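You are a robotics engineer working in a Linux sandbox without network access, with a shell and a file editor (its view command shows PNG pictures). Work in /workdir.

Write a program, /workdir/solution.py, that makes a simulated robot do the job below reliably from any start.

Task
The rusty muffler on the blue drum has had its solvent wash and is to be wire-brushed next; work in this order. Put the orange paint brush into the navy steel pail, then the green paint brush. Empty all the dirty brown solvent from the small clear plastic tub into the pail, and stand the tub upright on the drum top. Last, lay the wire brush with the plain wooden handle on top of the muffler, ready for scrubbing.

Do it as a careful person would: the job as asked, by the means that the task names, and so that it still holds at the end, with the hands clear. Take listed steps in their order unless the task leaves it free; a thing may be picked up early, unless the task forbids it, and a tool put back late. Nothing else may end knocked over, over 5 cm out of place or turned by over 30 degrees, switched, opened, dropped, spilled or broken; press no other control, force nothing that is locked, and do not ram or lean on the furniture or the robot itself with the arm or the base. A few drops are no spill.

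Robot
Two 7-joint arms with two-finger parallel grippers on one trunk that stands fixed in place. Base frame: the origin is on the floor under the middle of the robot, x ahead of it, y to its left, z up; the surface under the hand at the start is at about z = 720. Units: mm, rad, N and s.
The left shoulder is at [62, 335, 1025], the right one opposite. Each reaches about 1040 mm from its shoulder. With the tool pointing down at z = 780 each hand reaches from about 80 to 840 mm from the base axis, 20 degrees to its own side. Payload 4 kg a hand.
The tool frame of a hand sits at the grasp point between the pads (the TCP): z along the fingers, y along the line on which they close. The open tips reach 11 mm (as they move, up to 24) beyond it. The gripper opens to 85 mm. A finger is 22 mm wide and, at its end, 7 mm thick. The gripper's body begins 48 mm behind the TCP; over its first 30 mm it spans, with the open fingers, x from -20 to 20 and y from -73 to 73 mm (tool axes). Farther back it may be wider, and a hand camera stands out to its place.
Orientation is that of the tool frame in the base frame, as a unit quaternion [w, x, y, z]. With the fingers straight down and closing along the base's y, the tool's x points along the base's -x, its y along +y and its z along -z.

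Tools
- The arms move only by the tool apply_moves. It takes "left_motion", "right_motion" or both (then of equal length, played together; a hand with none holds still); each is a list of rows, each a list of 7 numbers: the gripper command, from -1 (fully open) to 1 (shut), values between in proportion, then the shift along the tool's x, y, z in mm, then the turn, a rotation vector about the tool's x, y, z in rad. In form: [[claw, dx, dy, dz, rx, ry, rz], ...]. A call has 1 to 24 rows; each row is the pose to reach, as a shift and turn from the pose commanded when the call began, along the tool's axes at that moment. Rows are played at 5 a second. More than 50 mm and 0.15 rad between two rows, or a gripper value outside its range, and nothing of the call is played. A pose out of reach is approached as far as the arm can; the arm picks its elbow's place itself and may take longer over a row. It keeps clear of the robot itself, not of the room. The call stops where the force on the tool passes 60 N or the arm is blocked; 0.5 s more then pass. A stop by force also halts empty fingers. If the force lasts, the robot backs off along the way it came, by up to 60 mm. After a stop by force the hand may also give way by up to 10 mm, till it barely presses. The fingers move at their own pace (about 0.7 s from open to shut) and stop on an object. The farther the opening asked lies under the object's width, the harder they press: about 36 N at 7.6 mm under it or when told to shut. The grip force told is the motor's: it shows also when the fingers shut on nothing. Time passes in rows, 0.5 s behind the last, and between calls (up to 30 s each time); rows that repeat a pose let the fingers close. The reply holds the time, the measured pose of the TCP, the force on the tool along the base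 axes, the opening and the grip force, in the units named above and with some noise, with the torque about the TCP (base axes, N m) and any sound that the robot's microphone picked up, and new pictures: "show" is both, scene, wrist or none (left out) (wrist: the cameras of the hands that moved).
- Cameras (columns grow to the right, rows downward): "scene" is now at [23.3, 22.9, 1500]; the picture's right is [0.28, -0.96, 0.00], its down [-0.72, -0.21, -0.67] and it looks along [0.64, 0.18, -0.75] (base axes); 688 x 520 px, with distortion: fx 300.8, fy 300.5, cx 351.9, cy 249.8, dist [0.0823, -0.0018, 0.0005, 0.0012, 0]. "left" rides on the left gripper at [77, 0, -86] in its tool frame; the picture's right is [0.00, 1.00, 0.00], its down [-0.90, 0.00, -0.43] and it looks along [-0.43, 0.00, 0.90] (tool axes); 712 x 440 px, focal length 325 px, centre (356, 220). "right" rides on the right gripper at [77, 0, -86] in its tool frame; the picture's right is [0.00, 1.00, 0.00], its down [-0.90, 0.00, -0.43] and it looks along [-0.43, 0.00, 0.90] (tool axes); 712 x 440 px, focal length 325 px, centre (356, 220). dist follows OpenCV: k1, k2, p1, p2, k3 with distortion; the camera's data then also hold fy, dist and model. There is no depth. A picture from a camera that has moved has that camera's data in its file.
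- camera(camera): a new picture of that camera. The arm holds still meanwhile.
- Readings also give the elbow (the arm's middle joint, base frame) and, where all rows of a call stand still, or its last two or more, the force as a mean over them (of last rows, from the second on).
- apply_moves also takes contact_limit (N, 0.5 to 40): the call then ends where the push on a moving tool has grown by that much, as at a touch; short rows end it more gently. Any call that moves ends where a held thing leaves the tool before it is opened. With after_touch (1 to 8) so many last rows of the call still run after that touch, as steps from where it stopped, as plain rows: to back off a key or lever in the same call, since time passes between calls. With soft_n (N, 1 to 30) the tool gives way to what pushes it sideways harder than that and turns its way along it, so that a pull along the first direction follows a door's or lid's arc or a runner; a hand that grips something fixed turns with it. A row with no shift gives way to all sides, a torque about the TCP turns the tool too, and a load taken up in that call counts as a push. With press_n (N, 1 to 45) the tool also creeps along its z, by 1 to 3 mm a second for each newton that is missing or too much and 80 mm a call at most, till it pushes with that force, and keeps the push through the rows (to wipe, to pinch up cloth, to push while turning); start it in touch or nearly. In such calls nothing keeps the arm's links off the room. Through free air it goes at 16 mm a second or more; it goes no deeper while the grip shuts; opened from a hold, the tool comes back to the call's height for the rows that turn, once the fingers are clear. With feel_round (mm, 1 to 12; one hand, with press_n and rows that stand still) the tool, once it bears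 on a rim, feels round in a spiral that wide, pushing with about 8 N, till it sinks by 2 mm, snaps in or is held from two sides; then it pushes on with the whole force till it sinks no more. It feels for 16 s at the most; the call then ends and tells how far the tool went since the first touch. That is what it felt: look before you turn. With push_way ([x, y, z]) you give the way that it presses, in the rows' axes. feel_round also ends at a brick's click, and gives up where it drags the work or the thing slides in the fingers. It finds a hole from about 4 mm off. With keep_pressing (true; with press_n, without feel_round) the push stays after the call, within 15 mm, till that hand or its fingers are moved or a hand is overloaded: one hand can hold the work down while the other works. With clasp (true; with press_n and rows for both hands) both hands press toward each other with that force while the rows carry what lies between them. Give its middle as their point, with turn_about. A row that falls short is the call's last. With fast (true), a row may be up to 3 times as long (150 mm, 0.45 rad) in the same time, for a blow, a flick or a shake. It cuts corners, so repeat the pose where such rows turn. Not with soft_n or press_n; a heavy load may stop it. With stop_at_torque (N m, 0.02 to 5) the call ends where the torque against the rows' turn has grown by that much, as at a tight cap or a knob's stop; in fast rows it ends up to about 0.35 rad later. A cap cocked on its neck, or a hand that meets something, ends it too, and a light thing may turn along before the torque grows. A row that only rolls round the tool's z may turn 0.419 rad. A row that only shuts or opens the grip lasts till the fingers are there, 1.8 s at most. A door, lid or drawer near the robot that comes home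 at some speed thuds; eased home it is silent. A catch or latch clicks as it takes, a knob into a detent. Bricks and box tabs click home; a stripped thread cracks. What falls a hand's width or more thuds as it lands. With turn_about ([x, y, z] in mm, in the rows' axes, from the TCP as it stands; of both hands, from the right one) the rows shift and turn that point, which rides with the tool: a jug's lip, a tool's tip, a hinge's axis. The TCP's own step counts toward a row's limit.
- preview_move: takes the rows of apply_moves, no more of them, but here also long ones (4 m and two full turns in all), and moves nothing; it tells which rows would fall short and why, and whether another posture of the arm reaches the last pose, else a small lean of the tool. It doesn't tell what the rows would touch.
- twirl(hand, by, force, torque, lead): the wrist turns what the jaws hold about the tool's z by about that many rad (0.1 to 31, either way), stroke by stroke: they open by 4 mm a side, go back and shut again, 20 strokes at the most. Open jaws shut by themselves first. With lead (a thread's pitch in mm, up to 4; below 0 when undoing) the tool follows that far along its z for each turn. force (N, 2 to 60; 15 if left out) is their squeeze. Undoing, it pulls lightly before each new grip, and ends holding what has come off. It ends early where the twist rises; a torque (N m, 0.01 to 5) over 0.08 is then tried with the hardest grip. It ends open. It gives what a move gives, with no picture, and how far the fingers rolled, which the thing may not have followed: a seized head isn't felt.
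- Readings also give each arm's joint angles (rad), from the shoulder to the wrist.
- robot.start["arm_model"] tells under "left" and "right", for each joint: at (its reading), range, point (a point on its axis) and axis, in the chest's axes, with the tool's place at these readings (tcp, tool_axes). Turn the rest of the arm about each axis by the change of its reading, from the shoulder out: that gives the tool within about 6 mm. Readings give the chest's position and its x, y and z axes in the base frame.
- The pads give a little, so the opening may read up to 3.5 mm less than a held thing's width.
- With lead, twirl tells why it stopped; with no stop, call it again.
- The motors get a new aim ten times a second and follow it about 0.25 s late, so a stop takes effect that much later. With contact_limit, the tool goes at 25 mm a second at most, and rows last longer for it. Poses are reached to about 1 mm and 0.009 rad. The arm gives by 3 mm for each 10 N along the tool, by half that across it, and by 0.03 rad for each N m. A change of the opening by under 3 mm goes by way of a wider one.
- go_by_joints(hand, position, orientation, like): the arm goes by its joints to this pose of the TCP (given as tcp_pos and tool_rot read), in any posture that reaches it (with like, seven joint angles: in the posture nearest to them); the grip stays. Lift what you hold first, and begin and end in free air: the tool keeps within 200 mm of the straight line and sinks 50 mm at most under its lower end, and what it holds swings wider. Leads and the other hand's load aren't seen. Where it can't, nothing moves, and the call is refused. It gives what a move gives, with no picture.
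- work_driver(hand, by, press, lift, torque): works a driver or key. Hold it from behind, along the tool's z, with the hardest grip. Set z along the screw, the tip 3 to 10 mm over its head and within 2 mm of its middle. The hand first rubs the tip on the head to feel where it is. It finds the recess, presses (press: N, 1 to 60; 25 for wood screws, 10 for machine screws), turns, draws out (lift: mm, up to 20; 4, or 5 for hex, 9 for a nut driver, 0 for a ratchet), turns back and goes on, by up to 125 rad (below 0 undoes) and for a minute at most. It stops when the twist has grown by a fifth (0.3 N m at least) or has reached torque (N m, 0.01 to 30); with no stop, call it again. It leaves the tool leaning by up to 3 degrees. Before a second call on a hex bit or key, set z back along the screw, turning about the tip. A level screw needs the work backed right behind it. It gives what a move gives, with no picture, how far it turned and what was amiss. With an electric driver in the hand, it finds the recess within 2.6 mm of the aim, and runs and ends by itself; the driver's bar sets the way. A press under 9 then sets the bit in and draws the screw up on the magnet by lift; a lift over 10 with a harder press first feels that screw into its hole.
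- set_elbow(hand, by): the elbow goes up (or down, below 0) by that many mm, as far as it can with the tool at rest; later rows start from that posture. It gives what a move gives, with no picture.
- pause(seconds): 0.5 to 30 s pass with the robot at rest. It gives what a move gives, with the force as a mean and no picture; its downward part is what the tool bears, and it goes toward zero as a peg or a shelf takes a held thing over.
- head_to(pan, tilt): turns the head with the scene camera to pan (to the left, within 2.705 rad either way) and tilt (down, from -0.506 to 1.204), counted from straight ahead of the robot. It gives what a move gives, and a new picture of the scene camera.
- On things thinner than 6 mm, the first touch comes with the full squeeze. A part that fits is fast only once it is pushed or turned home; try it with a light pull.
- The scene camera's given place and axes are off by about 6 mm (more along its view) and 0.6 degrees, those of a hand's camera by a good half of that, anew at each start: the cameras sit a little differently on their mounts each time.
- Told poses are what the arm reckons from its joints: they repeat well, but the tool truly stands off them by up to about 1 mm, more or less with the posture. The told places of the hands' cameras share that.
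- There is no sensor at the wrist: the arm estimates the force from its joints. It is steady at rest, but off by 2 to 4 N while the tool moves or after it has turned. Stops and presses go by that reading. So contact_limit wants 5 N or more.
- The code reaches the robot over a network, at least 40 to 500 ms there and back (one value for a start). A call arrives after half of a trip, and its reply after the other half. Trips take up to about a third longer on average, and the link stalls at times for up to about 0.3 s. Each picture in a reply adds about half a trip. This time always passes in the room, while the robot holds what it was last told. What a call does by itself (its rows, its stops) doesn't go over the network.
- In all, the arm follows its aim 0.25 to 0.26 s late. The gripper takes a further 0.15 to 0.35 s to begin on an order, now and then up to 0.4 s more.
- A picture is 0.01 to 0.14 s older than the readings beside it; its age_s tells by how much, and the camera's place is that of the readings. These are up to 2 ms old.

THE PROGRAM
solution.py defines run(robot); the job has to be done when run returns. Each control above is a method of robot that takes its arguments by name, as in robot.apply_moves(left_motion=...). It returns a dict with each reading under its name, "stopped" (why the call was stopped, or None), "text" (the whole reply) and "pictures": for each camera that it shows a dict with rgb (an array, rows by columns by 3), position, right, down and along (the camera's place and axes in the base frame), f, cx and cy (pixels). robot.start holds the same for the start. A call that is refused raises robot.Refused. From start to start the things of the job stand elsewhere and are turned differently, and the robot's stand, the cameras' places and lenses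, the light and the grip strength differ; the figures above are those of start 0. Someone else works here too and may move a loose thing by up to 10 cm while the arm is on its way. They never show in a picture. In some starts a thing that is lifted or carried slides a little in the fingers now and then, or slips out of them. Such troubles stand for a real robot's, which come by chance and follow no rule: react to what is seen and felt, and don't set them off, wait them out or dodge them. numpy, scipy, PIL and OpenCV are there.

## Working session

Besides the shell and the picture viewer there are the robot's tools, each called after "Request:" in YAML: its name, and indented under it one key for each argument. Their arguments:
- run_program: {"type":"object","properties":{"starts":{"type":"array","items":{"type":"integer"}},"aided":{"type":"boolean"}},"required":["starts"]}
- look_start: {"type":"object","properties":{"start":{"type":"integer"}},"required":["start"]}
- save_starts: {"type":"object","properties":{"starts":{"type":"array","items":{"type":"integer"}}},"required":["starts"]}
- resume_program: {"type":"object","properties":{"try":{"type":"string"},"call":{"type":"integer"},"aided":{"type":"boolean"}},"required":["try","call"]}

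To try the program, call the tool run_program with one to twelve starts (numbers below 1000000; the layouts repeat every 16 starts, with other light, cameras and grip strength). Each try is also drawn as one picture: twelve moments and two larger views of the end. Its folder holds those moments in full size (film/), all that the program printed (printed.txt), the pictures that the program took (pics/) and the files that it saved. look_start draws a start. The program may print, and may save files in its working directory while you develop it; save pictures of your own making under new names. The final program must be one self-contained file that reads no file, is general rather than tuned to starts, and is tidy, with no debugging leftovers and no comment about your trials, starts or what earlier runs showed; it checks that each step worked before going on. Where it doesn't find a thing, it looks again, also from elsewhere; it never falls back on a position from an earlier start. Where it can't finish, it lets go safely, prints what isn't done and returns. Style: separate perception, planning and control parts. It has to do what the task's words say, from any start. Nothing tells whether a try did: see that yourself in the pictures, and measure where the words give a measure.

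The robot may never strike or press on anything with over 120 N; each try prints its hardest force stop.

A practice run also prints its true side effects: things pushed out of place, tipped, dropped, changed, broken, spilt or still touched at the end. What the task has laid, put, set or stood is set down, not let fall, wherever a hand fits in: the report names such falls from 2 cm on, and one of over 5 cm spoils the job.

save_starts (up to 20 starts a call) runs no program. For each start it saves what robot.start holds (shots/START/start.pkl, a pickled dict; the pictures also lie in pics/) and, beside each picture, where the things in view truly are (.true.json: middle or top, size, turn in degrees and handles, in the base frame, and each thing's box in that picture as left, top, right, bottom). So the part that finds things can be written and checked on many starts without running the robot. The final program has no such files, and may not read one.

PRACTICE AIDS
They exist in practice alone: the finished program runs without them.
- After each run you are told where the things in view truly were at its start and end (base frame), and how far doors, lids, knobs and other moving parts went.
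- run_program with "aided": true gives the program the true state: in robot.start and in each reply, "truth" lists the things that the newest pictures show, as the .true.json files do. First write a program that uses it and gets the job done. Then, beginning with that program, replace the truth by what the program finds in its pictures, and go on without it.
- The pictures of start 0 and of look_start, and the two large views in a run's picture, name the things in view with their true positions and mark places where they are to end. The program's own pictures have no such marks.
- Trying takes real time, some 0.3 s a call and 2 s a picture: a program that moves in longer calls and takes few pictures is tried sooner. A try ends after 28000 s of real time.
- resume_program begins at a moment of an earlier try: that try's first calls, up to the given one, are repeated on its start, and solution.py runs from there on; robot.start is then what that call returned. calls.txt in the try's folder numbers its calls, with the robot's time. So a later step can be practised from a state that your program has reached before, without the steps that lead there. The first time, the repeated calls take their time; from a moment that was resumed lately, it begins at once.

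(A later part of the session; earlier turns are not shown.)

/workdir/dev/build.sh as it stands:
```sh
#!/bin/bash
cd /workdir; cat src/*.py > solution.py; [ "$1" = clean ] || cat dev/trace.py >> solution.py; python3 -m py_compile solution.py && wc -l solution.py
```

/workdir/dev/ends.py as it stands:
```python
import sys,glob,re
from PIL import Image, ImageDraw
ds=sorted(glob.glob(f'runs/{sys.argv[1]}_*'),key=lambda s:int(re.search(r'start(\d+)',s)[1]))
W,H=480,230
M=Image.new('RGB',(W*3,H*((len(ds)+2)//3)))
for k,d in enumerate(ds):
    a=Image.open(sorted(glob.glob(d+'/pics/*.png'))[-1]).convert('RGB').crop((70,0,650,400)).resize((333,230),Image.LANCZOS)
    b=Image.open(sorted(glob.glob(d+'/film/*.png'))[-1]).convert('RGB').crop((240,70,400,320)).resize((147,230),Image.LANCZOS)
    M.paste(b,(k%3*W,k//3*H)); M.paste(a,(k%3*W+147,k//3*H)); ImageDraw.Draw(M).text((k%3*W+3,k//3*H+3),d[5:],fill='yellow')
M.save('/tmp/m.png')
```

Request:
run_program:
  starts: [10014,10002,10003,10005,10011,10013]
  aided: true

```text
start 10014: the program ran to its end; ended at 283 s after 108 calls; force stops 0; side effects: none; picture: runs/071_start10014/film.png
truly, at the start (base frame, mm): orange paint brush middle [487.0, -88.0, 726.0], turned -81.0 degrees; navy steel pail middle [377.0, 314.0, 795.0], turned -117.0 degrees; green paint brush middle [320.0, 5.0, 726.0], turned 75.0 degrees; clear plastic tub middle [876.0, -115.0, 749.0], turned -89.0 degrees; wooden wire brush middle [707.0, -110.0, 738.0], turned 62.0 degrees; rusty muffler middle [869.0, 136.0, 767.0], turned -66.0 degrees
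truly, at the end (base frame, mm): orange paint brush middle [376.0, 313.0, 753.0], turned -60.0 degrees; navy steel pail middle [377.0, 314.0, 795.0], turned -117.0 degrees; green paint brush middle [372.0, 312.0, 804.0], turned 17.0 degrees; clear plastic tub middle [895.0, -107.0, 749.0], turned -88.0 degrees; wooden wire brush middle [707.0, -110.0, 738.0], turned 62.0 degrees; rusty muffler middle [869.0, 136.0, 767.0], turned -66.0 degrees
Done

start 10002: the program ran to its end; ended at 271 s after 109 calls; force stops 0; side effects: none; picture: runs/071_start10002/film.png
truly, at the start (base frame, mm): orange paint brush middle [507.0, -112.0, 726.0], turned 107.0 degrees; navy steel pail middle [372.0, 306.0, 795.0], turned 171.0 degrees; green paint brush middle [340.0, -88.0, 726.0], turned -81.0 degrees; clear plastic tub middle [876.0, -164.0, 749.0], turned -89.0 degrees; wooden wire brush middle [707.0, -160.0, 738.0], turned 62.0 degrees; rusty muffler middle [869.0, 86.0, 767.0], turned -66.0 degrees
truly, at the end (base frame, mm): orange paint brush middle [366.0, 306.0, 753.0], turned -89.0 degrees; navy steel pail middle [371.0, 306.0, 795.0], turned 171.0 degrees; green paint brush middle [376.0, 307.0, 804.0], turned -165.0 degrees; clear plastic tub middle [883.0, -143.0, 749.0], turned -88.0 degrees; wooden wire brush middle [707.0, -160.0, 738.0], turned 62.0 degrees; rusty muffler middle [869.0, 86.0, 767.0], turned -66.0 degrees
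Done

start 10003: the program ran to its end; ended at 317 s after 110 calls; force stops 0; side effects: none; picture: runs/071_start10003/film.png
truly, at the start (base frame, mm): orange paint brush middle [500.0, 36.0, 726.0], turned -90.0 degrees; navy steel pail middle [412.0, 428.0, 795.0], turned 163.0 degrees; green paint brush middle [348.0, -10.0, 726.0], turned -137.0 degrees; clear plastic tub middle [876.0, -65.0, 749.0], turned -89.0 degrees; wooden wire brush middle [707.0, -60.0, 738.0], turned 62.0 degrees; rusty muffler middle [869.0, 186.0, 767.0], turned -66.0 degrees
truly, at the end (base frame, mm): orange paint brush middle [412.0, 429.0, 751.0], turned -61.0 degrees; navy steel pail middle [412.0, 428.0, 795.0], turned 163.0 degrees; green paint brush middle [407.0, 427.0, 804.0], turned 15.0 degrees; clear plastic tub middle [876.0, -42.0, 749.0], turned -88.0 degrees; wooden wire brush middle [707.0, -60.0, 738.0], turned 62.0 degrees; rusty muffler middle [869.0, 186.0, 767.0], turned -66.0 degrees
Done

start 10005: the program ran to its end; ended at 291 s after 109 calls; force stops 0; side effects: none; picture: runs/071_start10005/film.png
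truly, at the start (base frame, mm): orange paint brush middle [517.0, -15.0, 726.0], turned -107.0 degrees; navy steel pail middle [466.0, 328.0, 795.0], turned -33.0 degrees; green paint brush middle [416.0, -83.0, 726.0], turned -99.0 degrees; clear plastic tub middle [926.0, -115.0, 749.0], turned -89.0 degrees; wooden wire brush middle [757.0, -110.0, 738.0], turned 62.0 degrees; rusty muffler middle [919.0, 136.0, 767.0], turned -66.0 degrees
truly, at the end (base frame, mm): orange paint brush middle [466.0, 329.0, 752.0], turned -76.0 degrees; navy steel pail middle [466.0, 328.0, 795.0], turned -33.0 degrees; green paint brush middle [470.0, 331.0, 804.0], turned -150.0 degrees; clear plastic tub middle [925.0, -95.0, 749.0], turned -88.0 degrees; wooden wire brush middle [757.0, -110.0, 738.0], turned 62.0 degrees; rusty muffler middle [919.0, 136.0, 767.0], turned -66.0 degrees
Done

start 10011: the program ran to its end; ended at 263 s after 107 calls; force stops 0; side effects: none; picture: runs/071_start10011/film.png
truly, at the start (base frame, mm): orange paint brush middle [500.0, -14.0, 726.0], turned -90.0 degrees; navy steel pail middle [347.0, 184.0, 795.0], turned 94.0 degrees; green paint brush middle [350.0, -36.0, 726.0], turned -21.0 degrees; clear plastic tub middle [876.0, -115.0, 749.0], turned -89.0 degrees; wooden wire brush middle [707.0, -110.0, 738.0], turned 62.0 degrees; rusty muffler middle [869.0, 136.0, 767.0], turned -66.0 degrees
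truly, at the end (base frame, mm): orange paint brush middle [341.0, 179.0, 753.0], turned -44.0 degrees; navy steel pail middle [344.0, 180.0, 795.0], turned 94.0 degrees; green paint brush middle [346.0, 184.0, 804.0], turned -120.0 degrees; clear plastic tub middle [885.0, -93.0, 749.0], turned -88.0 degrees; wooden wire brush middle [707.0, -110.0, 738.0], turned 62.0 degrees; rusty muffler middle [869.0, 136.0, 767.0], turned -66.0 degrees
Done

start 10013: the program ran to its end; ended at 270 s after 109 calls; force stops 0; side effects: none; picture: runs/071_start10013/film.png
truly, at the start (base frame, mm): orange paint brush middle [500.0, -14.0, 726.0], turned -90.0 degrees; navy steel pail middle [361.0, 271.0, 795.0], turned 72.0 degrees; green paint brush middle [415.0, -38.0, 726.0], turned 108.0 degrees; clear plastic tub middle [876.0, -115.0, 749.0], turned -89.0 degrees; wooden wire brush middle [707.0, -110.0, 738.0], turned 62.0 degrees; rusty muffler middle [869.0, 136.0, 767.0], turned -66.0 degrees
truly, at the end (base frame, mm): orange paint brush middle [360.0, 272.0, 752.0], turned -39.0 degrees; navy steel pail middle [360.0, 269.0, 795.0], turned 71.0 degrees; green paint brush middle [362.0, 274.0, 804.0], turned -120.0 degrees; clear plastic tub middle [897.0, -107.0, 749.0], turned -88.0 degrees; wooden wire brush middle [707.0, -110.0, 738.0], turned 62.0 degrees; rusty muffler middle [869.0, 136.0, 767.0], turned -66.0 degrees
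Done
```

```bash
cd /workdir; cp dev/clean_v7.py solution.py; sed -i "s#runs/0\[1-6\]\*#runs/07*#" dev/t62.py; python3 dev/t62.py | head -3
```

```text
(35, 'R') 6 stopped 0 z [763.6 764.  764.2] [('071_start10002', 764.2, False), ('071_start10003', 764.0, False), ('071_start10005', 763.6, False), ('071_start10011', 763.9, False), ('071_start10013', 763.8, False), ('071_start10014', 764.1, False)]
0.1 45 [ 871.9 -163.3  761.6] lowest tip z 734.9 radius on drum 284.0
0.5 45 [ 851.9 -163.6  761.6] lowest tip z 734.9 radius on drum 286.0
```

```bash
cd /workdir; dev/build.sh clean; diff solution.py dev/clean_v7.py; cp solution.py dev/clean_v8.py
```

```text
1631 solution.py
914c914
<     bites = {45: 15.0, 35: 13.0, 52: 10.0}      # for each pitch, how far under the rim the TCP can get
---
>     bites = {45: 15.0, 35: 18.0, 52: 10.0}      # for each pitch, how far under the rim the TCP can get
```

Request:
run_program:
  starts: [11008,11009,11010,11011,11012,11013,11014,11015]

```text
start 11008: the program ran to its end; ended at 341 s after 141 calls; force stops 0; side effects: none; picture: runs/072_start11008/film.png
truly, at the start (base frame, mm): orange paint brush middle [550.0, -14.0, 726.0], turned -90.0 degrees; navy steel pail middle [411.0, 376.0, 795.0], turned -142.0 degrees; green paint brush middle [414.0, -25.0, 726.0], turned -126.0 degrees; clear plastic tub middle [926.0, -115.0, 749.0], turned -89.0 degrees; wooden wire brush middle [757.0, -110.0, 738.0], turned 62.0 degrees; rusty muffler middle [919.0, 136.0, 767.0], turned -66.0 degrees
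truly, at the end (base frame, mm): orange paint brush middle [411.0, 376.0, 753.0], turned -61.0 degrees; navy steel pail middle [411.0, 376.0, 795.0], turned -142.0 degrees; green paint brush middle [407.0, 372.0, 804.0], turned 30.0 degrees; clear plastic tub middle [947.0, -105.0, 749.0], turned -88.0 degrees; wooden wire brush middle [894.0, 73.0, 804.0], turned 33.0 degrees; rusty muffler middle [919.0, 136.0, 767.0], turned -66.0 degrees; dirty old bolt middle [908.0, 338.0, 727.0], turned -70.0 degrees; dirty old bolt middle [938.0, 367.0, 727.0], turned -8.0 degrees
Done.

start 11009: the program ran to its end; ended at 434 s after 177 calls; force stops 0; side effects: none; picture: runs/072_start11009/film.png
truly, at the start (base frame, mm): orange paint brush middle [473.0, -37.0, 726.0], turned -82.0 degrees; navy steel pail middle [347.0, 379.0, 795.0], turned 13.0 degrees; green paint brush middle [400.0, -21.0, 726.0], turned -90.0 degrees; clear plastic tub middle [876.0, -114.0, 749.0], turned -89.0 degrees; wooden wire brush middle [707.0, -110.0, 738.0], turned 62.0 degrees; rusty muffler middle [869.0, 136.0, 767.0], turned -66.0 degrees
truly, at the end (base frame, mm): orange paint brush middle [343.0, 379.0, 753.0], turned -87.0 degrees; navy steel pail middle [347.0, 379.0, 795.0], turned 13.0 degrees; green paint brush middle [342.0, 380.0, 804.0], turned -1.0 degrees; clear plastic tub middle [896.0, -103.0, 749.0], turned -88.0 degrees; wooden wire brush middle [845.0, 73.0, 804.0], turned 34.0 degrees; rusty muffler middle [869.0, 136.0, 767.0], turned -65.0 degrees; dirty old bolt middle [858.0, 338.0, 727.0], turned -70.0 degrees
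Trying again: the fingers met something at the orange paint brush.
Trying again: it slipped out of the fingers.
Done.

start 11010: the program ran to its end; ended at 325 s after 137 calls; force stops 0; side effects: none; picture: runs/072_start11010/film.png
truly, at the start (base frame, mm): orange paint brush middle [507.0, -112.0, 726.0], turned 107.0 degrees; navy steel pail middle [372.0, 306.0, 795.0], turned 171.0 degrees; green paint brush middle [340.0, -88.0, 726.0], turned -81.0 degrees; clear plastic tub middle [876.0, -165.0, 749.0], turned -89.0 degrees; wooden wire brush middle [707.0, -160.0, 738.0], turned 62.0 degrees; rusty muffler middle [869.0, 86.0, 767.0], turned -66.0 degrees
truly, at the end (base frame, mm): orange paint brush middle [368.0, 306.0, 753.0], turned -88.0 degrees; navy steel pail middle [371.0, 306.0, 795.0], turned 171.0 degrees; green paint brush middle [377.0, 307.0, 804.0], turned -165.0 degrees; clear plastic tub middle [884.0, -144.0, 749.0], turned -88.0 degrees; wooden wire brush middle [850.0, 19.0, 804.0], turned 43.0 degrees; rusty muffler middle [869.0, 86.0, 767.0], turned -66.0 degrees; dirty old bolt middle [858.0, 288.0, 727.0], turned -70.0 degrees
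Done.

start 11011: the program ran to its end; ended at 383 s after 167 calls; force stops 0; side effects: none; picture: runs/072_start11011/film.png
truly, at the start (base frame, mm): orange paint brush middle [500.0, 36.0, 726.0], turned -90.0 degrees; navy steel pail middle [412.0, 428.0, 795.0], turned 163.0 degrees; green paint brush middle [348.0, -10.0, 726.0], turned -137.0 degrees; clear plastic tub middle [876.0, -65.0, 749.0], turned -89.0 degrees; wooden wire brush middle [707.0, -60.0, 738.0], turned 62.0 degrees; rusty muffler middle [869.0, 186.0, 767.0], turned -66.0 degrees
truly, at the end (base frame, mm): orange paint brush middle [412.0, 429.0, 751.0], turned -62.0 degrees; navy steel pail middle [412.0, 428.0, 795.0], turned 163.0 degrees; green paint brush middle [408.0, 428.0, 804.0], turned 15.0 degrees; clear plastic tub middle [897.0, -57.0, 749.0], turned -89.0 degrees; wooden wire brush middle [846.0, 119.0, 804.0], turned 34.0 degrees; rusty muffler middle [869.0, 186.0, 767.0], turned -66.0 degrees; dirty old bolt middle [858.0, 388.0, 727.0], turned -70.0 degrees
Trying again: it slipped out of the fingers.
Done.

start 11012: the program ran to its end; ended at 428 s after 157 calls; force stops 0; side effects: none; picture: runs/072_start11012/film.png
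truly, at the start (base frame, mm): orange paint brush middle [476.0, 82.0, 726.0], turned -93.0 degrees; navy steel pail middle [376.0, 344.0, 795.0], turned 104.0 degrees; green paint brush middle [352.0, -29.0, 726.0], turned -104.0 degrees; clear plastic tub middle [876.0, -65.0, 749.0], turned -89.0 degrees; wooden wire brush middle [707.0, -60.0, 738.0], turned 62.0 degrees; rusty muffler middle [869.0, 186.0, 767.0], turned -66.0 degrees
truly, at the end (base frame, mm): orange paint brush middle [375.0, 343.0, 753.0], turned -43.0 degrees; navy steel pail middle [376.0, 344.0, 795.0], turned 104.0 degrees; green paint brush middle [372.0, 341.0, 804.0], turned 30.0 degrees; clear plastic tub middle [900.0, -54.0, 749.0], turned -88.0 degrees; wooden wire brush middle [845.0, 122.0, 804.0], turned 33.0 degrees; rusty muffler middle [869.0, 186.0, 767.0], turned -66.0 degrees; dirty old bolt middle [858.0, 388.0, 727.0], turned -70.0 degrees
Trying again: it slipped out of the fingers.
Done.

start 11013: the program ran to its end; ended at 406 s after 174 calls; force stops 0; side effects: none; picture: runs/072_start11013/film.png
truly, at the start (base frame, mm): orange paint brush middle [517.0, -15.0, 726.0], turned -107.0 degrees; navy steel pail middle [466.0, 328.0, 795.0], turned -33.0 degrees; green paint brush middle [416.0, -83.0, 726.0], turned -99.0 degrees; clear plastic tub middle [926.0, -115.0, 749.0], turned -89.0 degrees; wooden wire brush middle [757.0, -110.0, 738.0], turned 62.0 degrees; rusty muffler middle [919.0, 136.0, 767.0], turned -66.0 degrees
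truly, at the end (base frame, mm): orange paint brush middle [466.0, 329.0, 751.0], turned -78.0 degrees; navy steel pail middle [466.0, 328.0, 795.0], turned -33.0 degrees; green paint brush middle [470.0, 332.0, 804.0], turned -151.0 degrees; clear plastic tub middle [951.0, -104.0, 749.0], turned -88.0 degrees; wooden wire brush middle [895.0, 73.0, 804.0], turned 33.0 degrees; rusty muffler middle [919.0, 136.0, 767.0], turned -66.0 degrees; dirty old bolt middle [908.0, 338.0, 727.0], turned -70.0 degrees; dirty old bolt middle [938.0, 367.0, 727.0], turned -8.0 degrees
Trying again: it slipped out of the fingers.
Trying again: it slipped out of the fingers.
Done.

start 11014: the program ran to its end; ended at 414 s after 149 calls; force stops 0; side effects: none; picture: runs/072_start11014/film.png
truly, at the start (base frame, mm): orange paint brush middle [550.0, 67.0, 726.0], turned 78.0 degrees; navy steel pail middle [435.0, 330.0, 795.0], turned -118.0 degrees; green paint brush middle [453.0, -78.0, 726.0], turned -86.0 degrees; clear plastic tub middle [926.0, -114.0, 749.0], turned -89.0 degrees; wooden wire brush middle [757.0, -110.0, 738.0], turned 62.0 degrees; rusty muffler middle [919.0, 136.0, 767.0], turned -66.0 degrees
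truly, at the end (base frame, mm): orange paint brush middle [431.0, 331.0, 753.0], turned 72.0 degrees; navy steel pail middle [435.0, 330.0, 795.0], turned -118.0 degrees; green paint brush middle [430.0, 331.0, 804.0], turned -16.0 degrees; clear plastic tub middle [935.0, -96.0, 749.0], turned -88.0 degrees; wooden wire brush middle [894.0, 72.0, 804.0], turned 33.0 degrees; rusty muffler middle [919.0, 136.0, 767.0], turned -66.0 degrees
Trying again: the green paint brush isn't where it was.
Done.

start 11015: the program ran to its end; ended at 358 s after 140 calls; force stops 0; side effects: none; picture: runs/072_start11015/film.png
truly, at the start (base frame, mm): orange paint brush middle [312.0, -40.0, 726.0], turned 90.0 degrees; navy steel pail middle [383.0, 301.0, 795.0], turned -80.0 degrees; green paint brush middle [451.0, -60.0, 726.0], turned 70.0 degrees; clear plastic tub middle [876.0, -115.0, 749.0], turned -89.0 degrees; wooden wire brush middle [707.0, -110.0, 738.0], turned 62.0 degrees; rusty muffler middle [869.0, 136.0, 767.0], turned -66.0 degrees
truly, at the end (base frame, mm): orange paint brush middle [381.0, 303.0, 753.0], turned 44.0 degrees; navy steel pail middle [383.0, 301.0, 795.0], turned -80.0 degrees; green paint brush middle [379.0, 304.0, 804.0], turned -45.0 degrees; clear plastic tub middle [895.0, -104.0, 749.0], turned -88.0 degrees; wooden wire brush middle [846.0, 71.0, 804.0], turned 33.0 degrees; rusty muffler middle [869.0, 136.0, 767.0], turned -66.0 degrees; dirty old bolt middle [858.0, 338.0, 727.0], turned -70.0 degrees
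Done.
```

Request:
run_program:
  starts: [11016,11017,11018,11019,11020,11021,11022,11023]

```text
start 11016: the program ran to its end; ended at 361 s after 142 calls; force stops 0; side effects: none; picture: runs/073_start11016/film.png
truly, at the start (base frame, mm): orange paint brush middle [516.0, 45.0, 726.0], turned -94.0 degrees; navy steel pail middle [413.0, 348.0, 795.0], turned -75.0 degrees; green paint brush middle [400.0, -22.0, 726.0], turned -90.0 degrees; clear plastic tub middle [876.0, -115.0, 749.0], turned -89.0 degrees; wooden wire brush middle [707.0, -110.0, 738.0], turned 62.0 degrees; rusty muffler middle [869.0, 136.0, 767.0], turned -66.0 degrees
truly, at the end (base frame, mm): orange paint brush middle [412.0, 348.0, 753.0], turned -60.0 degrees; navy steel pail middle [413.0, 348.0, 795.0], turned -75.0 degrees; green paint brush middle [409.0, 344.0, 804.0], turned 30.0 degrees; clear plastic tub middle [896.0, -104.0, 749.0], turned -88.0 degrees; wooden wire brush middle [845.0, 72.0, 804.0], turned 34.0 degrees; rusty muffler middle [869.0, 136.0, 767.0], turned -66.0 degrees; dirty old bolt middle [858.0, 338.0, 727.0], turned -70.0 degrees
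Done.

start 11017: the program ran to its end; ended at 372 s after 139 calls; force stops 0; side effects: none; picture: runs/073_start11017/film.png
truly, at the start (base frame, mm): orange paint brush middle [523.0, -56.0, 726.0], turned 74.0 degrees; navy steel pail middle [418.0, 276.0, 795.0], turned -105.0 degrees; green paint brush middle [395.0, -72.0, 726.0], turned -101.0 degrees; clear plastic tub middle [926.0, -114.0, 749.0], turned -89.0 degrees; wooden wire brush middle [757.0, -110.0, 738.0], turned 62.0 degrees; rusty muffler middle [919.0, 136.0, 767.0], turned -66.0 degrees
truly, at the end (base frame, mm): orange paint brush middle [417.0, 276.0, 751.0], turned -105.0 degrees; navy steel pail middle [418.0, 274.0, 795.0], turned -105.0 degrees; green paint brush middle [412.0, 276.0, 804.0], turned -29.0 degrees; clear plastic tub middle [946.0, -105.0, 749.0], turned -88.0 degrees; wooden wire brush middle [897.0, 73.0, 804.0], turned 33.0 degrees; rusty muffler middle [919.0, 136.0, 767.0], turned -65.0 degrees; dirty old bolt middle [908.0, 338.0, 727.0], turned -70.0 degrees; dirty old bolt middle [938.0, 367.0, 727.0], turned -8.0 degrees
Done.

start 11018: the program ran to its end; ended at 364 s after 138 calls; force stops 0; side effects: none; picture: runs/073_start11018/film.png
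truly, at the start (base frame, mm): orange paint brush middle [550.0, -14.0, 726.0], turned -90.0 degrees; navy steel pail middle [448.0, 253.0, 795.0], turned 94.0 degrees; green paint brush middle [415.0, -74.0, 726.0], turned -124.0 degrees; clear plastic tub middle [926.0, -114.0, 749.0], turned -89.0 degrees; wooden wire brush middle [757.0, -110.0, 738.0], turned 62.0 degrees; rusty muffler middle [919.0, 136.0, 767.0], turned -66.0 degrees
truly, at the end (base frame, mm): orange paint brush middle [446.0, 254.0, 753.0], turned -89.0 degrees; navy steel pail middle [448.0, 253.0, 795.0], turned 94.0 degrees; green paint brush middle [443.0, 255.0, 804.0], turned -16.0 degrees; clear plastic tub middle [946.0, -103.0, 749.0], turned -88.0 degrees; wooden wire brush middle [895.0, 74.0, 804.0], turned 33.0 degrees; rusty muffler middle [919.0, 136.0, 767.0], turned -65.0 degrees; dirty old bolt middle [908.0, 338.0, 727.0], turned -70.0 degrees; dirty old bolt middle [938.0, 367.0, 727.0], turned -8.0 degrees
Done.

start 11019: the program ran to its end; ended at 353 s after 135 calls; force stops 0; side effects: none; picture: runs/073_start11019/film.png
truly, at the start (base frame, mm): orange paint brush middle [500.0, -14.0, 726.0], turned -90.0 degrees; navy steel pail middle [347.0, 184.0, 795.0], turned 94.0 degrees; green paint brush middle [350.0, -36.0, 726.0], turned -21.0 degrees; clear plastic tub middle [876.0, -115.0, 749.0], turned -89.0 degrees; wooden wire brush middle [707.0, -110.0, 738.0], turned 62.0 degrees; rusty muffler middle [869.0, 136.0, 767.0], turned -66.0 degrees
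truly, at the end (base frame, mm): orange paint brush middle [344.0, 183.0, 752.0], turned -43.0 degrees; navy steel pail middle [347.0, 184.0, 795.0], turned 94.0 degrees; green paint brush middle [350.0, 188.0, 804.0], turned -121.0 degrees; clear plastic tub middle [901.0, -103.0, 749.0], turned -89.0 degrees; wooden wire brush middle [847.0, 73.0, 804.0], turned 34.0 degrees; rusty muffler middle [869.0, 136.0, 767.0], turned -66.0 degrees; dirty old bolt middle [858.0, 338.0, 727.0], turned -70.0 degrees
Done.

start 11020: the program ran to its end; ended at 379 s after 137 calls; force stops 0; side effects: none; picture: runs/073_start11020/film.png
truly, at the start (base frame, mm): orange paint brush middle [500.0, -14.0, 726.0], turned -90.0 degrees; navy steel pail middle [405.0, 245.0, 795.0], turned 46.0 degrees; green paint brush middle [350.0, -83.0, 726.0], turned 28.0 degrees; clear plastic tub middle [876.0, -115.0, 749.0], turned -89.0 degrees; wooden wire brush middle [707.0, -110.0, 738.0], turned 62.0 degrees; rusty muffler middle [869.0, 136.0, 767.0], turned -66.0 degrees
truly, at the end (base frame, mm): orange paint brush middle [408.0, 247.0, 753.0], turned -62.0 degrees; navy steel pail middle [407.0, 245.0, 795.0], turned 46.0 degrees; green paint brush middle [402.0, 243.0, 804.0], turned 15.0 degrees; clear plastic tub middle [896.0, -105.0, 749.0], turned -88.0 degrees; wooden wire brush middle [845.0, 74.0, 804.0], turned 32.0 degrees; rusty muffler middle [869.0, 136.0, 767.0], turned -66.0 degrees; dirty old bolt middle [858.0, 338.0, 727.0], turned -70.0 degrees
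Done.

start 11021: the program ran to its end; ended at 584 s after 219 calls; force stops 0; side effects: none; picture: runs/073_start11021/film.png
truly, at the start (base frame, mm): orange paint brush middle [500.0, -14.0, 726.0], turned -90.0 degrees; navy steel pail middle [361.0, 271.0, 795.0], turned 72.0 degrees; green paint brush middle [415.0, -38.0, 726.0], turned 108.0 degrees; clear plastic tub middle [876.0, -115.0, 749.0], turned -89.0 degrees; wooden wire brush middle [707.0, -110.0, 738.0], turned 62.0 degrees; rusty muffler middle [869.0, 136.0, 767.0], turned -66.0 degrees
truly, at the end (base frame, mm): orange paint brush middle [359.0, 271.0, 752.0], turned 28.0 degrees; navy steel pail middle [361.0, 271.0, 795.0], turned 72.0 degrees; green paint brush middle [355.0, 273.0, 804.0], turned -44.0 degrees; clear plastic tub middle [884.0, -92.0, 749.0], turned -88.0 degrees; wooden wire brush middle [843.0, 73.0, 804.0], turned 33.0 degrees; rusty muffler middle [869.0, 136.0, 767.0], turned -66.0 degrees; dirty old bolt middle [858.0, 338.0, 727.0], turned -70.0 degrees
Trying again: it slipped out of the fingers.
Trying again: it slipped out of the fingers.
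Trying again: it slipped out of the fingers.
Done.

start 11022: the program ran to its end; ended at 378 s after 137 calls; force stops 0; side effects: none; picture: runs/073_start11022/film.png
truly, at the start (base frame, mm): orange paint brush middle [487.0, -88.0, 726.0], turned -81.0 degrees; navy steel pail middle [377.0, 314.0, 795.0], turned -117.0 degrees; green paint brush middle [320.0, 5.0, 726.0], turned 75.0 degrees; clear plastic tub middle [876.0, -115.0, 749.0], turned -89.0 degrees; wooden wire brush middle [707.0, -110.0, 738.0], turned 62.0 degrees; rusty muffler middle [869.0, 136.0, 767.0], turned -66.0 degrees
truly, at the end (base frame, mm): orange paint brush middle [381.0, 316.0, 753.0], turned -60.0 degrees; navy steel pail middle [378.0, 314.0, 795.0], turned -117.0 degrees; green paint brush middle [373.0, 312.0, 804.0], turned 15.0 degrees; clear plastic tub middle [896.0, -103.0, 749.0], turned -88.0 degrees; wooden wire brush middle [844.0, 73.0, 804.0], turned 33.0 degrees; rusty muffler middle [869.0, 136.0, 767.0], turned -66.0 degrees; dirty old bolt middle [858.0, 338.0, 727.0], turned -70.0 degrees
Done.

start 11023: the program ran to its end; ended at 351 s after 152 calls; force stops 0; side effects: none; picture: runs/073_start11023/film.png
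truly, at the start (base frame, mm): orange paint brush middle [447.0, -41.0, 726.0], turned -81.0 degrees; navy steel pail middle [400.0, 259.0, 795.0], turned -87.0 degrees; green paint brush middle [335.0, -53.0, 726.0], turned -83.0 degrees; clear plastic tub middle [876.0, -115.0, 749.0], turned -89.0 degrees; wooden wire brush middle [707.0, -110.0, 738.0], turned 62.0 degrees; rusty muffler middle [869.0, 136.0, 767.0], turned -66.0 degrees
truly, at the end (base frame, mm): orange paint brush middle [399.0, 259.0, 753.0], turned -60.0 degrees; navy steel pail middle [400.0, 259.0, 795.0], turned -87.0 degrees; green paint brush middle [403.0, 264.0, 804.0], turned -134.0 degrees; clear plastic tub middle [902.0, -104.0, 749.0], turned -88.0 degrees; wooden wire brush middle [843.0, 75.0, 804.0], turned 32.0 degrees; rusty muffler middle [869.0, 136.0, 767.0], turned -66.0 degrees; dirty old bolt middle [858.0, 338.0, 727.0], turned -70.0 degrees
Trying again: the green paint brush isn't where it was.
Done.
```

```bash
cd /workdir; cmp solution.py dev/clean_v8.py && echo "solution is the clean tested file"; awk 'length>120' solution.py; tail -4 solution.py; python3 dev/ends.py '07[23]'; for r in 072_start11009 072_start11011 072_start11012 072_start11013 073_start11021; do echo $r; ls runs/$r/pics/*.png | xargs -n1 basename | tail -n +12 | sed 's/_\(.\).*/\1/' | tr '\n' ' '; echo; done
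```

```text
solution is the clean tested file
    except (Failure, robot.Refused) as failure:
        print(f"Stopped: {failure}. Not done: {'; '.join(step[0] for step in steps)}.")
    with suppress(Failure, robot.Refused):
        job.stand_down()
072_start11009
029r 032r 039r 043l 050r 052r 055r 063r 067r 069r 078r 082r 089l 091l 094l 104l 107l 112l 114l 117l 126l 129l 131l 140l 143r 148r 150r 153r 161r 182r 185r 187r 193r 195r 198r 203r 213r 
072_start11011
031l 033l 036l 043l 047l 049l 059l 064l 066l 069l 078l 081l 084l 092l 096r 101r 103r 107r 115r 136r 139r 141r 147r 149r 153r 162r 167r 171r 173r 179r 181r 184r 188r 198r 
072_start11012
031l 033l 036l 044l 048l 050l 060l 065l 067l 070l 080l 082l 087l 089l 092l 102l 105l 107l 116l 119r 124r 126r 129r 136r 158r 162r 164r 170r 172r 175r 179r 189r 
072_start11013
030l 032l 035l 045l 048l 053l 055l 058l 068l 071l 076l 078l 081l 088l 092l 094l 102l 107l 109l 112l 120l 123l 125l 133l 137r 142r 144r 147r 155r 176r 179r 182r 188r 190r 193r 197r 207r 
073_start11021
026s 030l 037r 040r 043r 055r 059l 064r 072l 074l 077l 088l 090l 095r 102l 104l 107l 116l 119l 123r 130l 133l 135l 143l 147l 149l 157l 163r 165r 167r 177r 180r 182r 190r 192r 197r 199r 202r 209r 230r 233r 235r 241r 243r 246r 251r 260r 
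```

View /tmp/m.png

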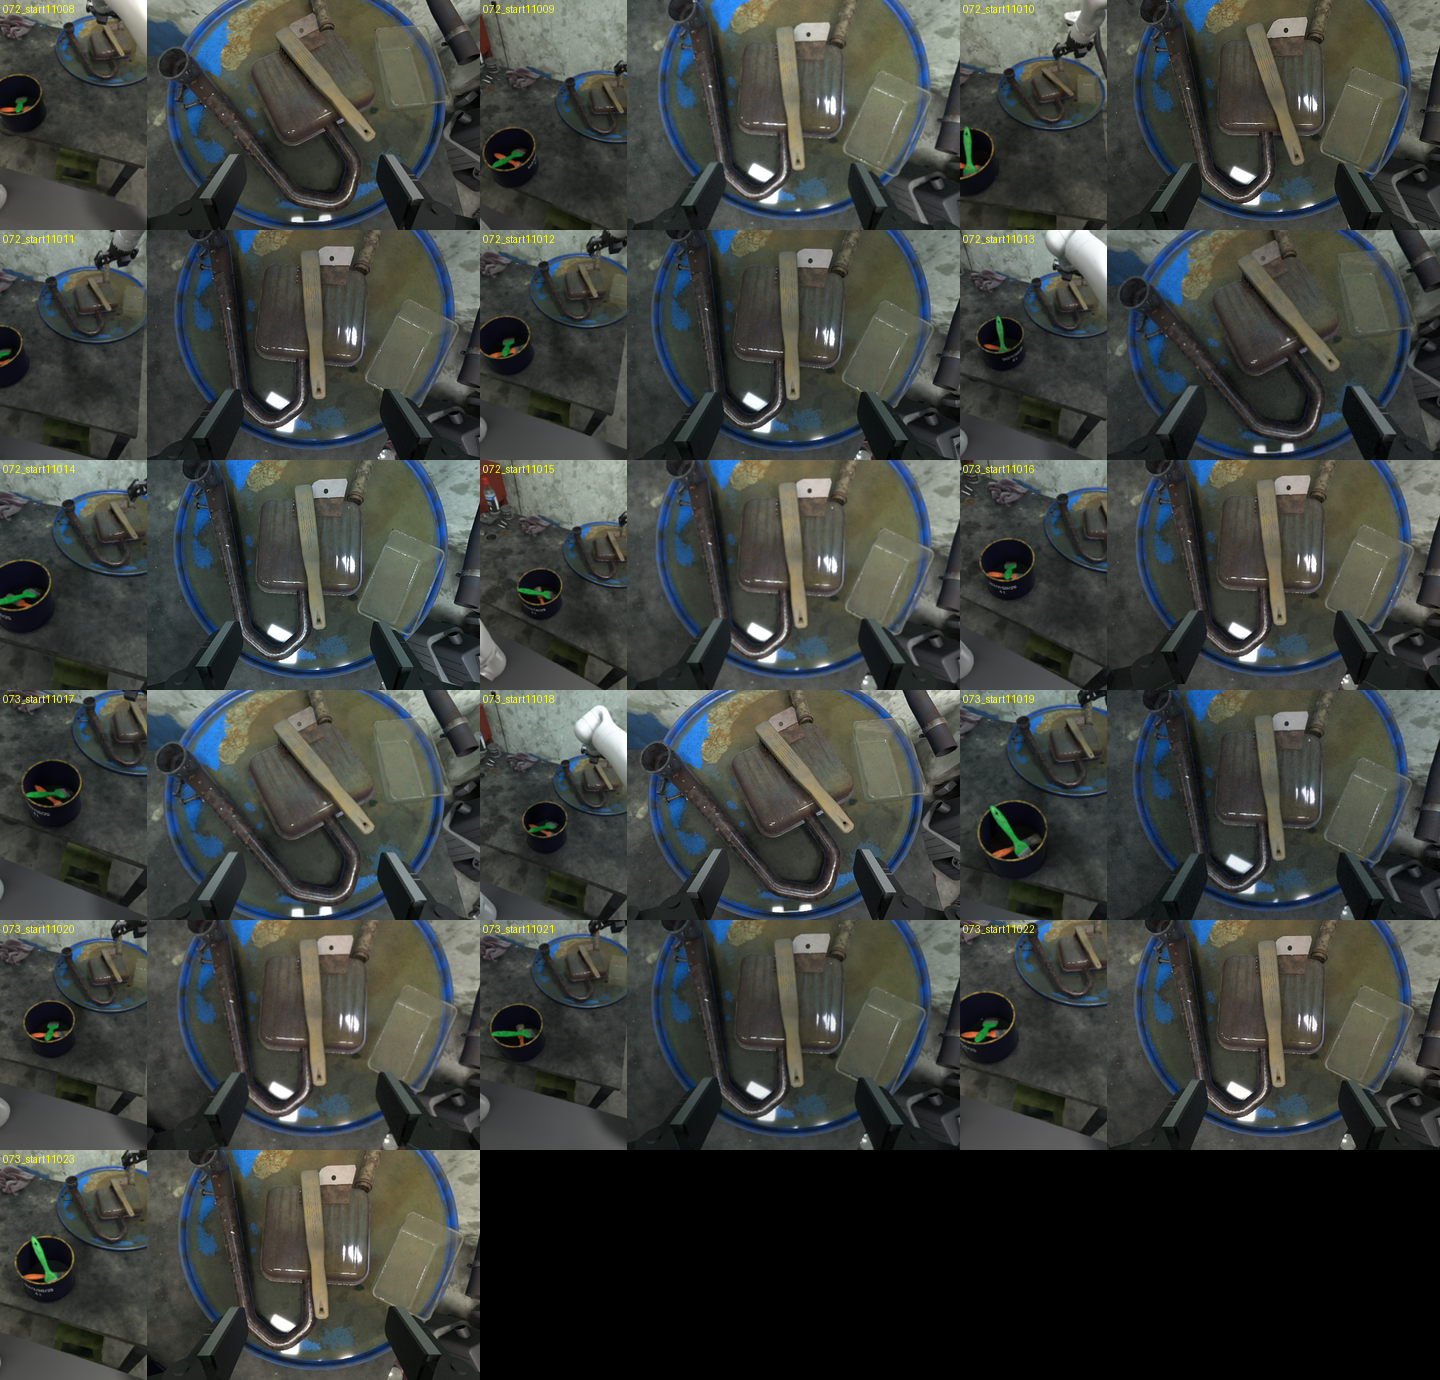

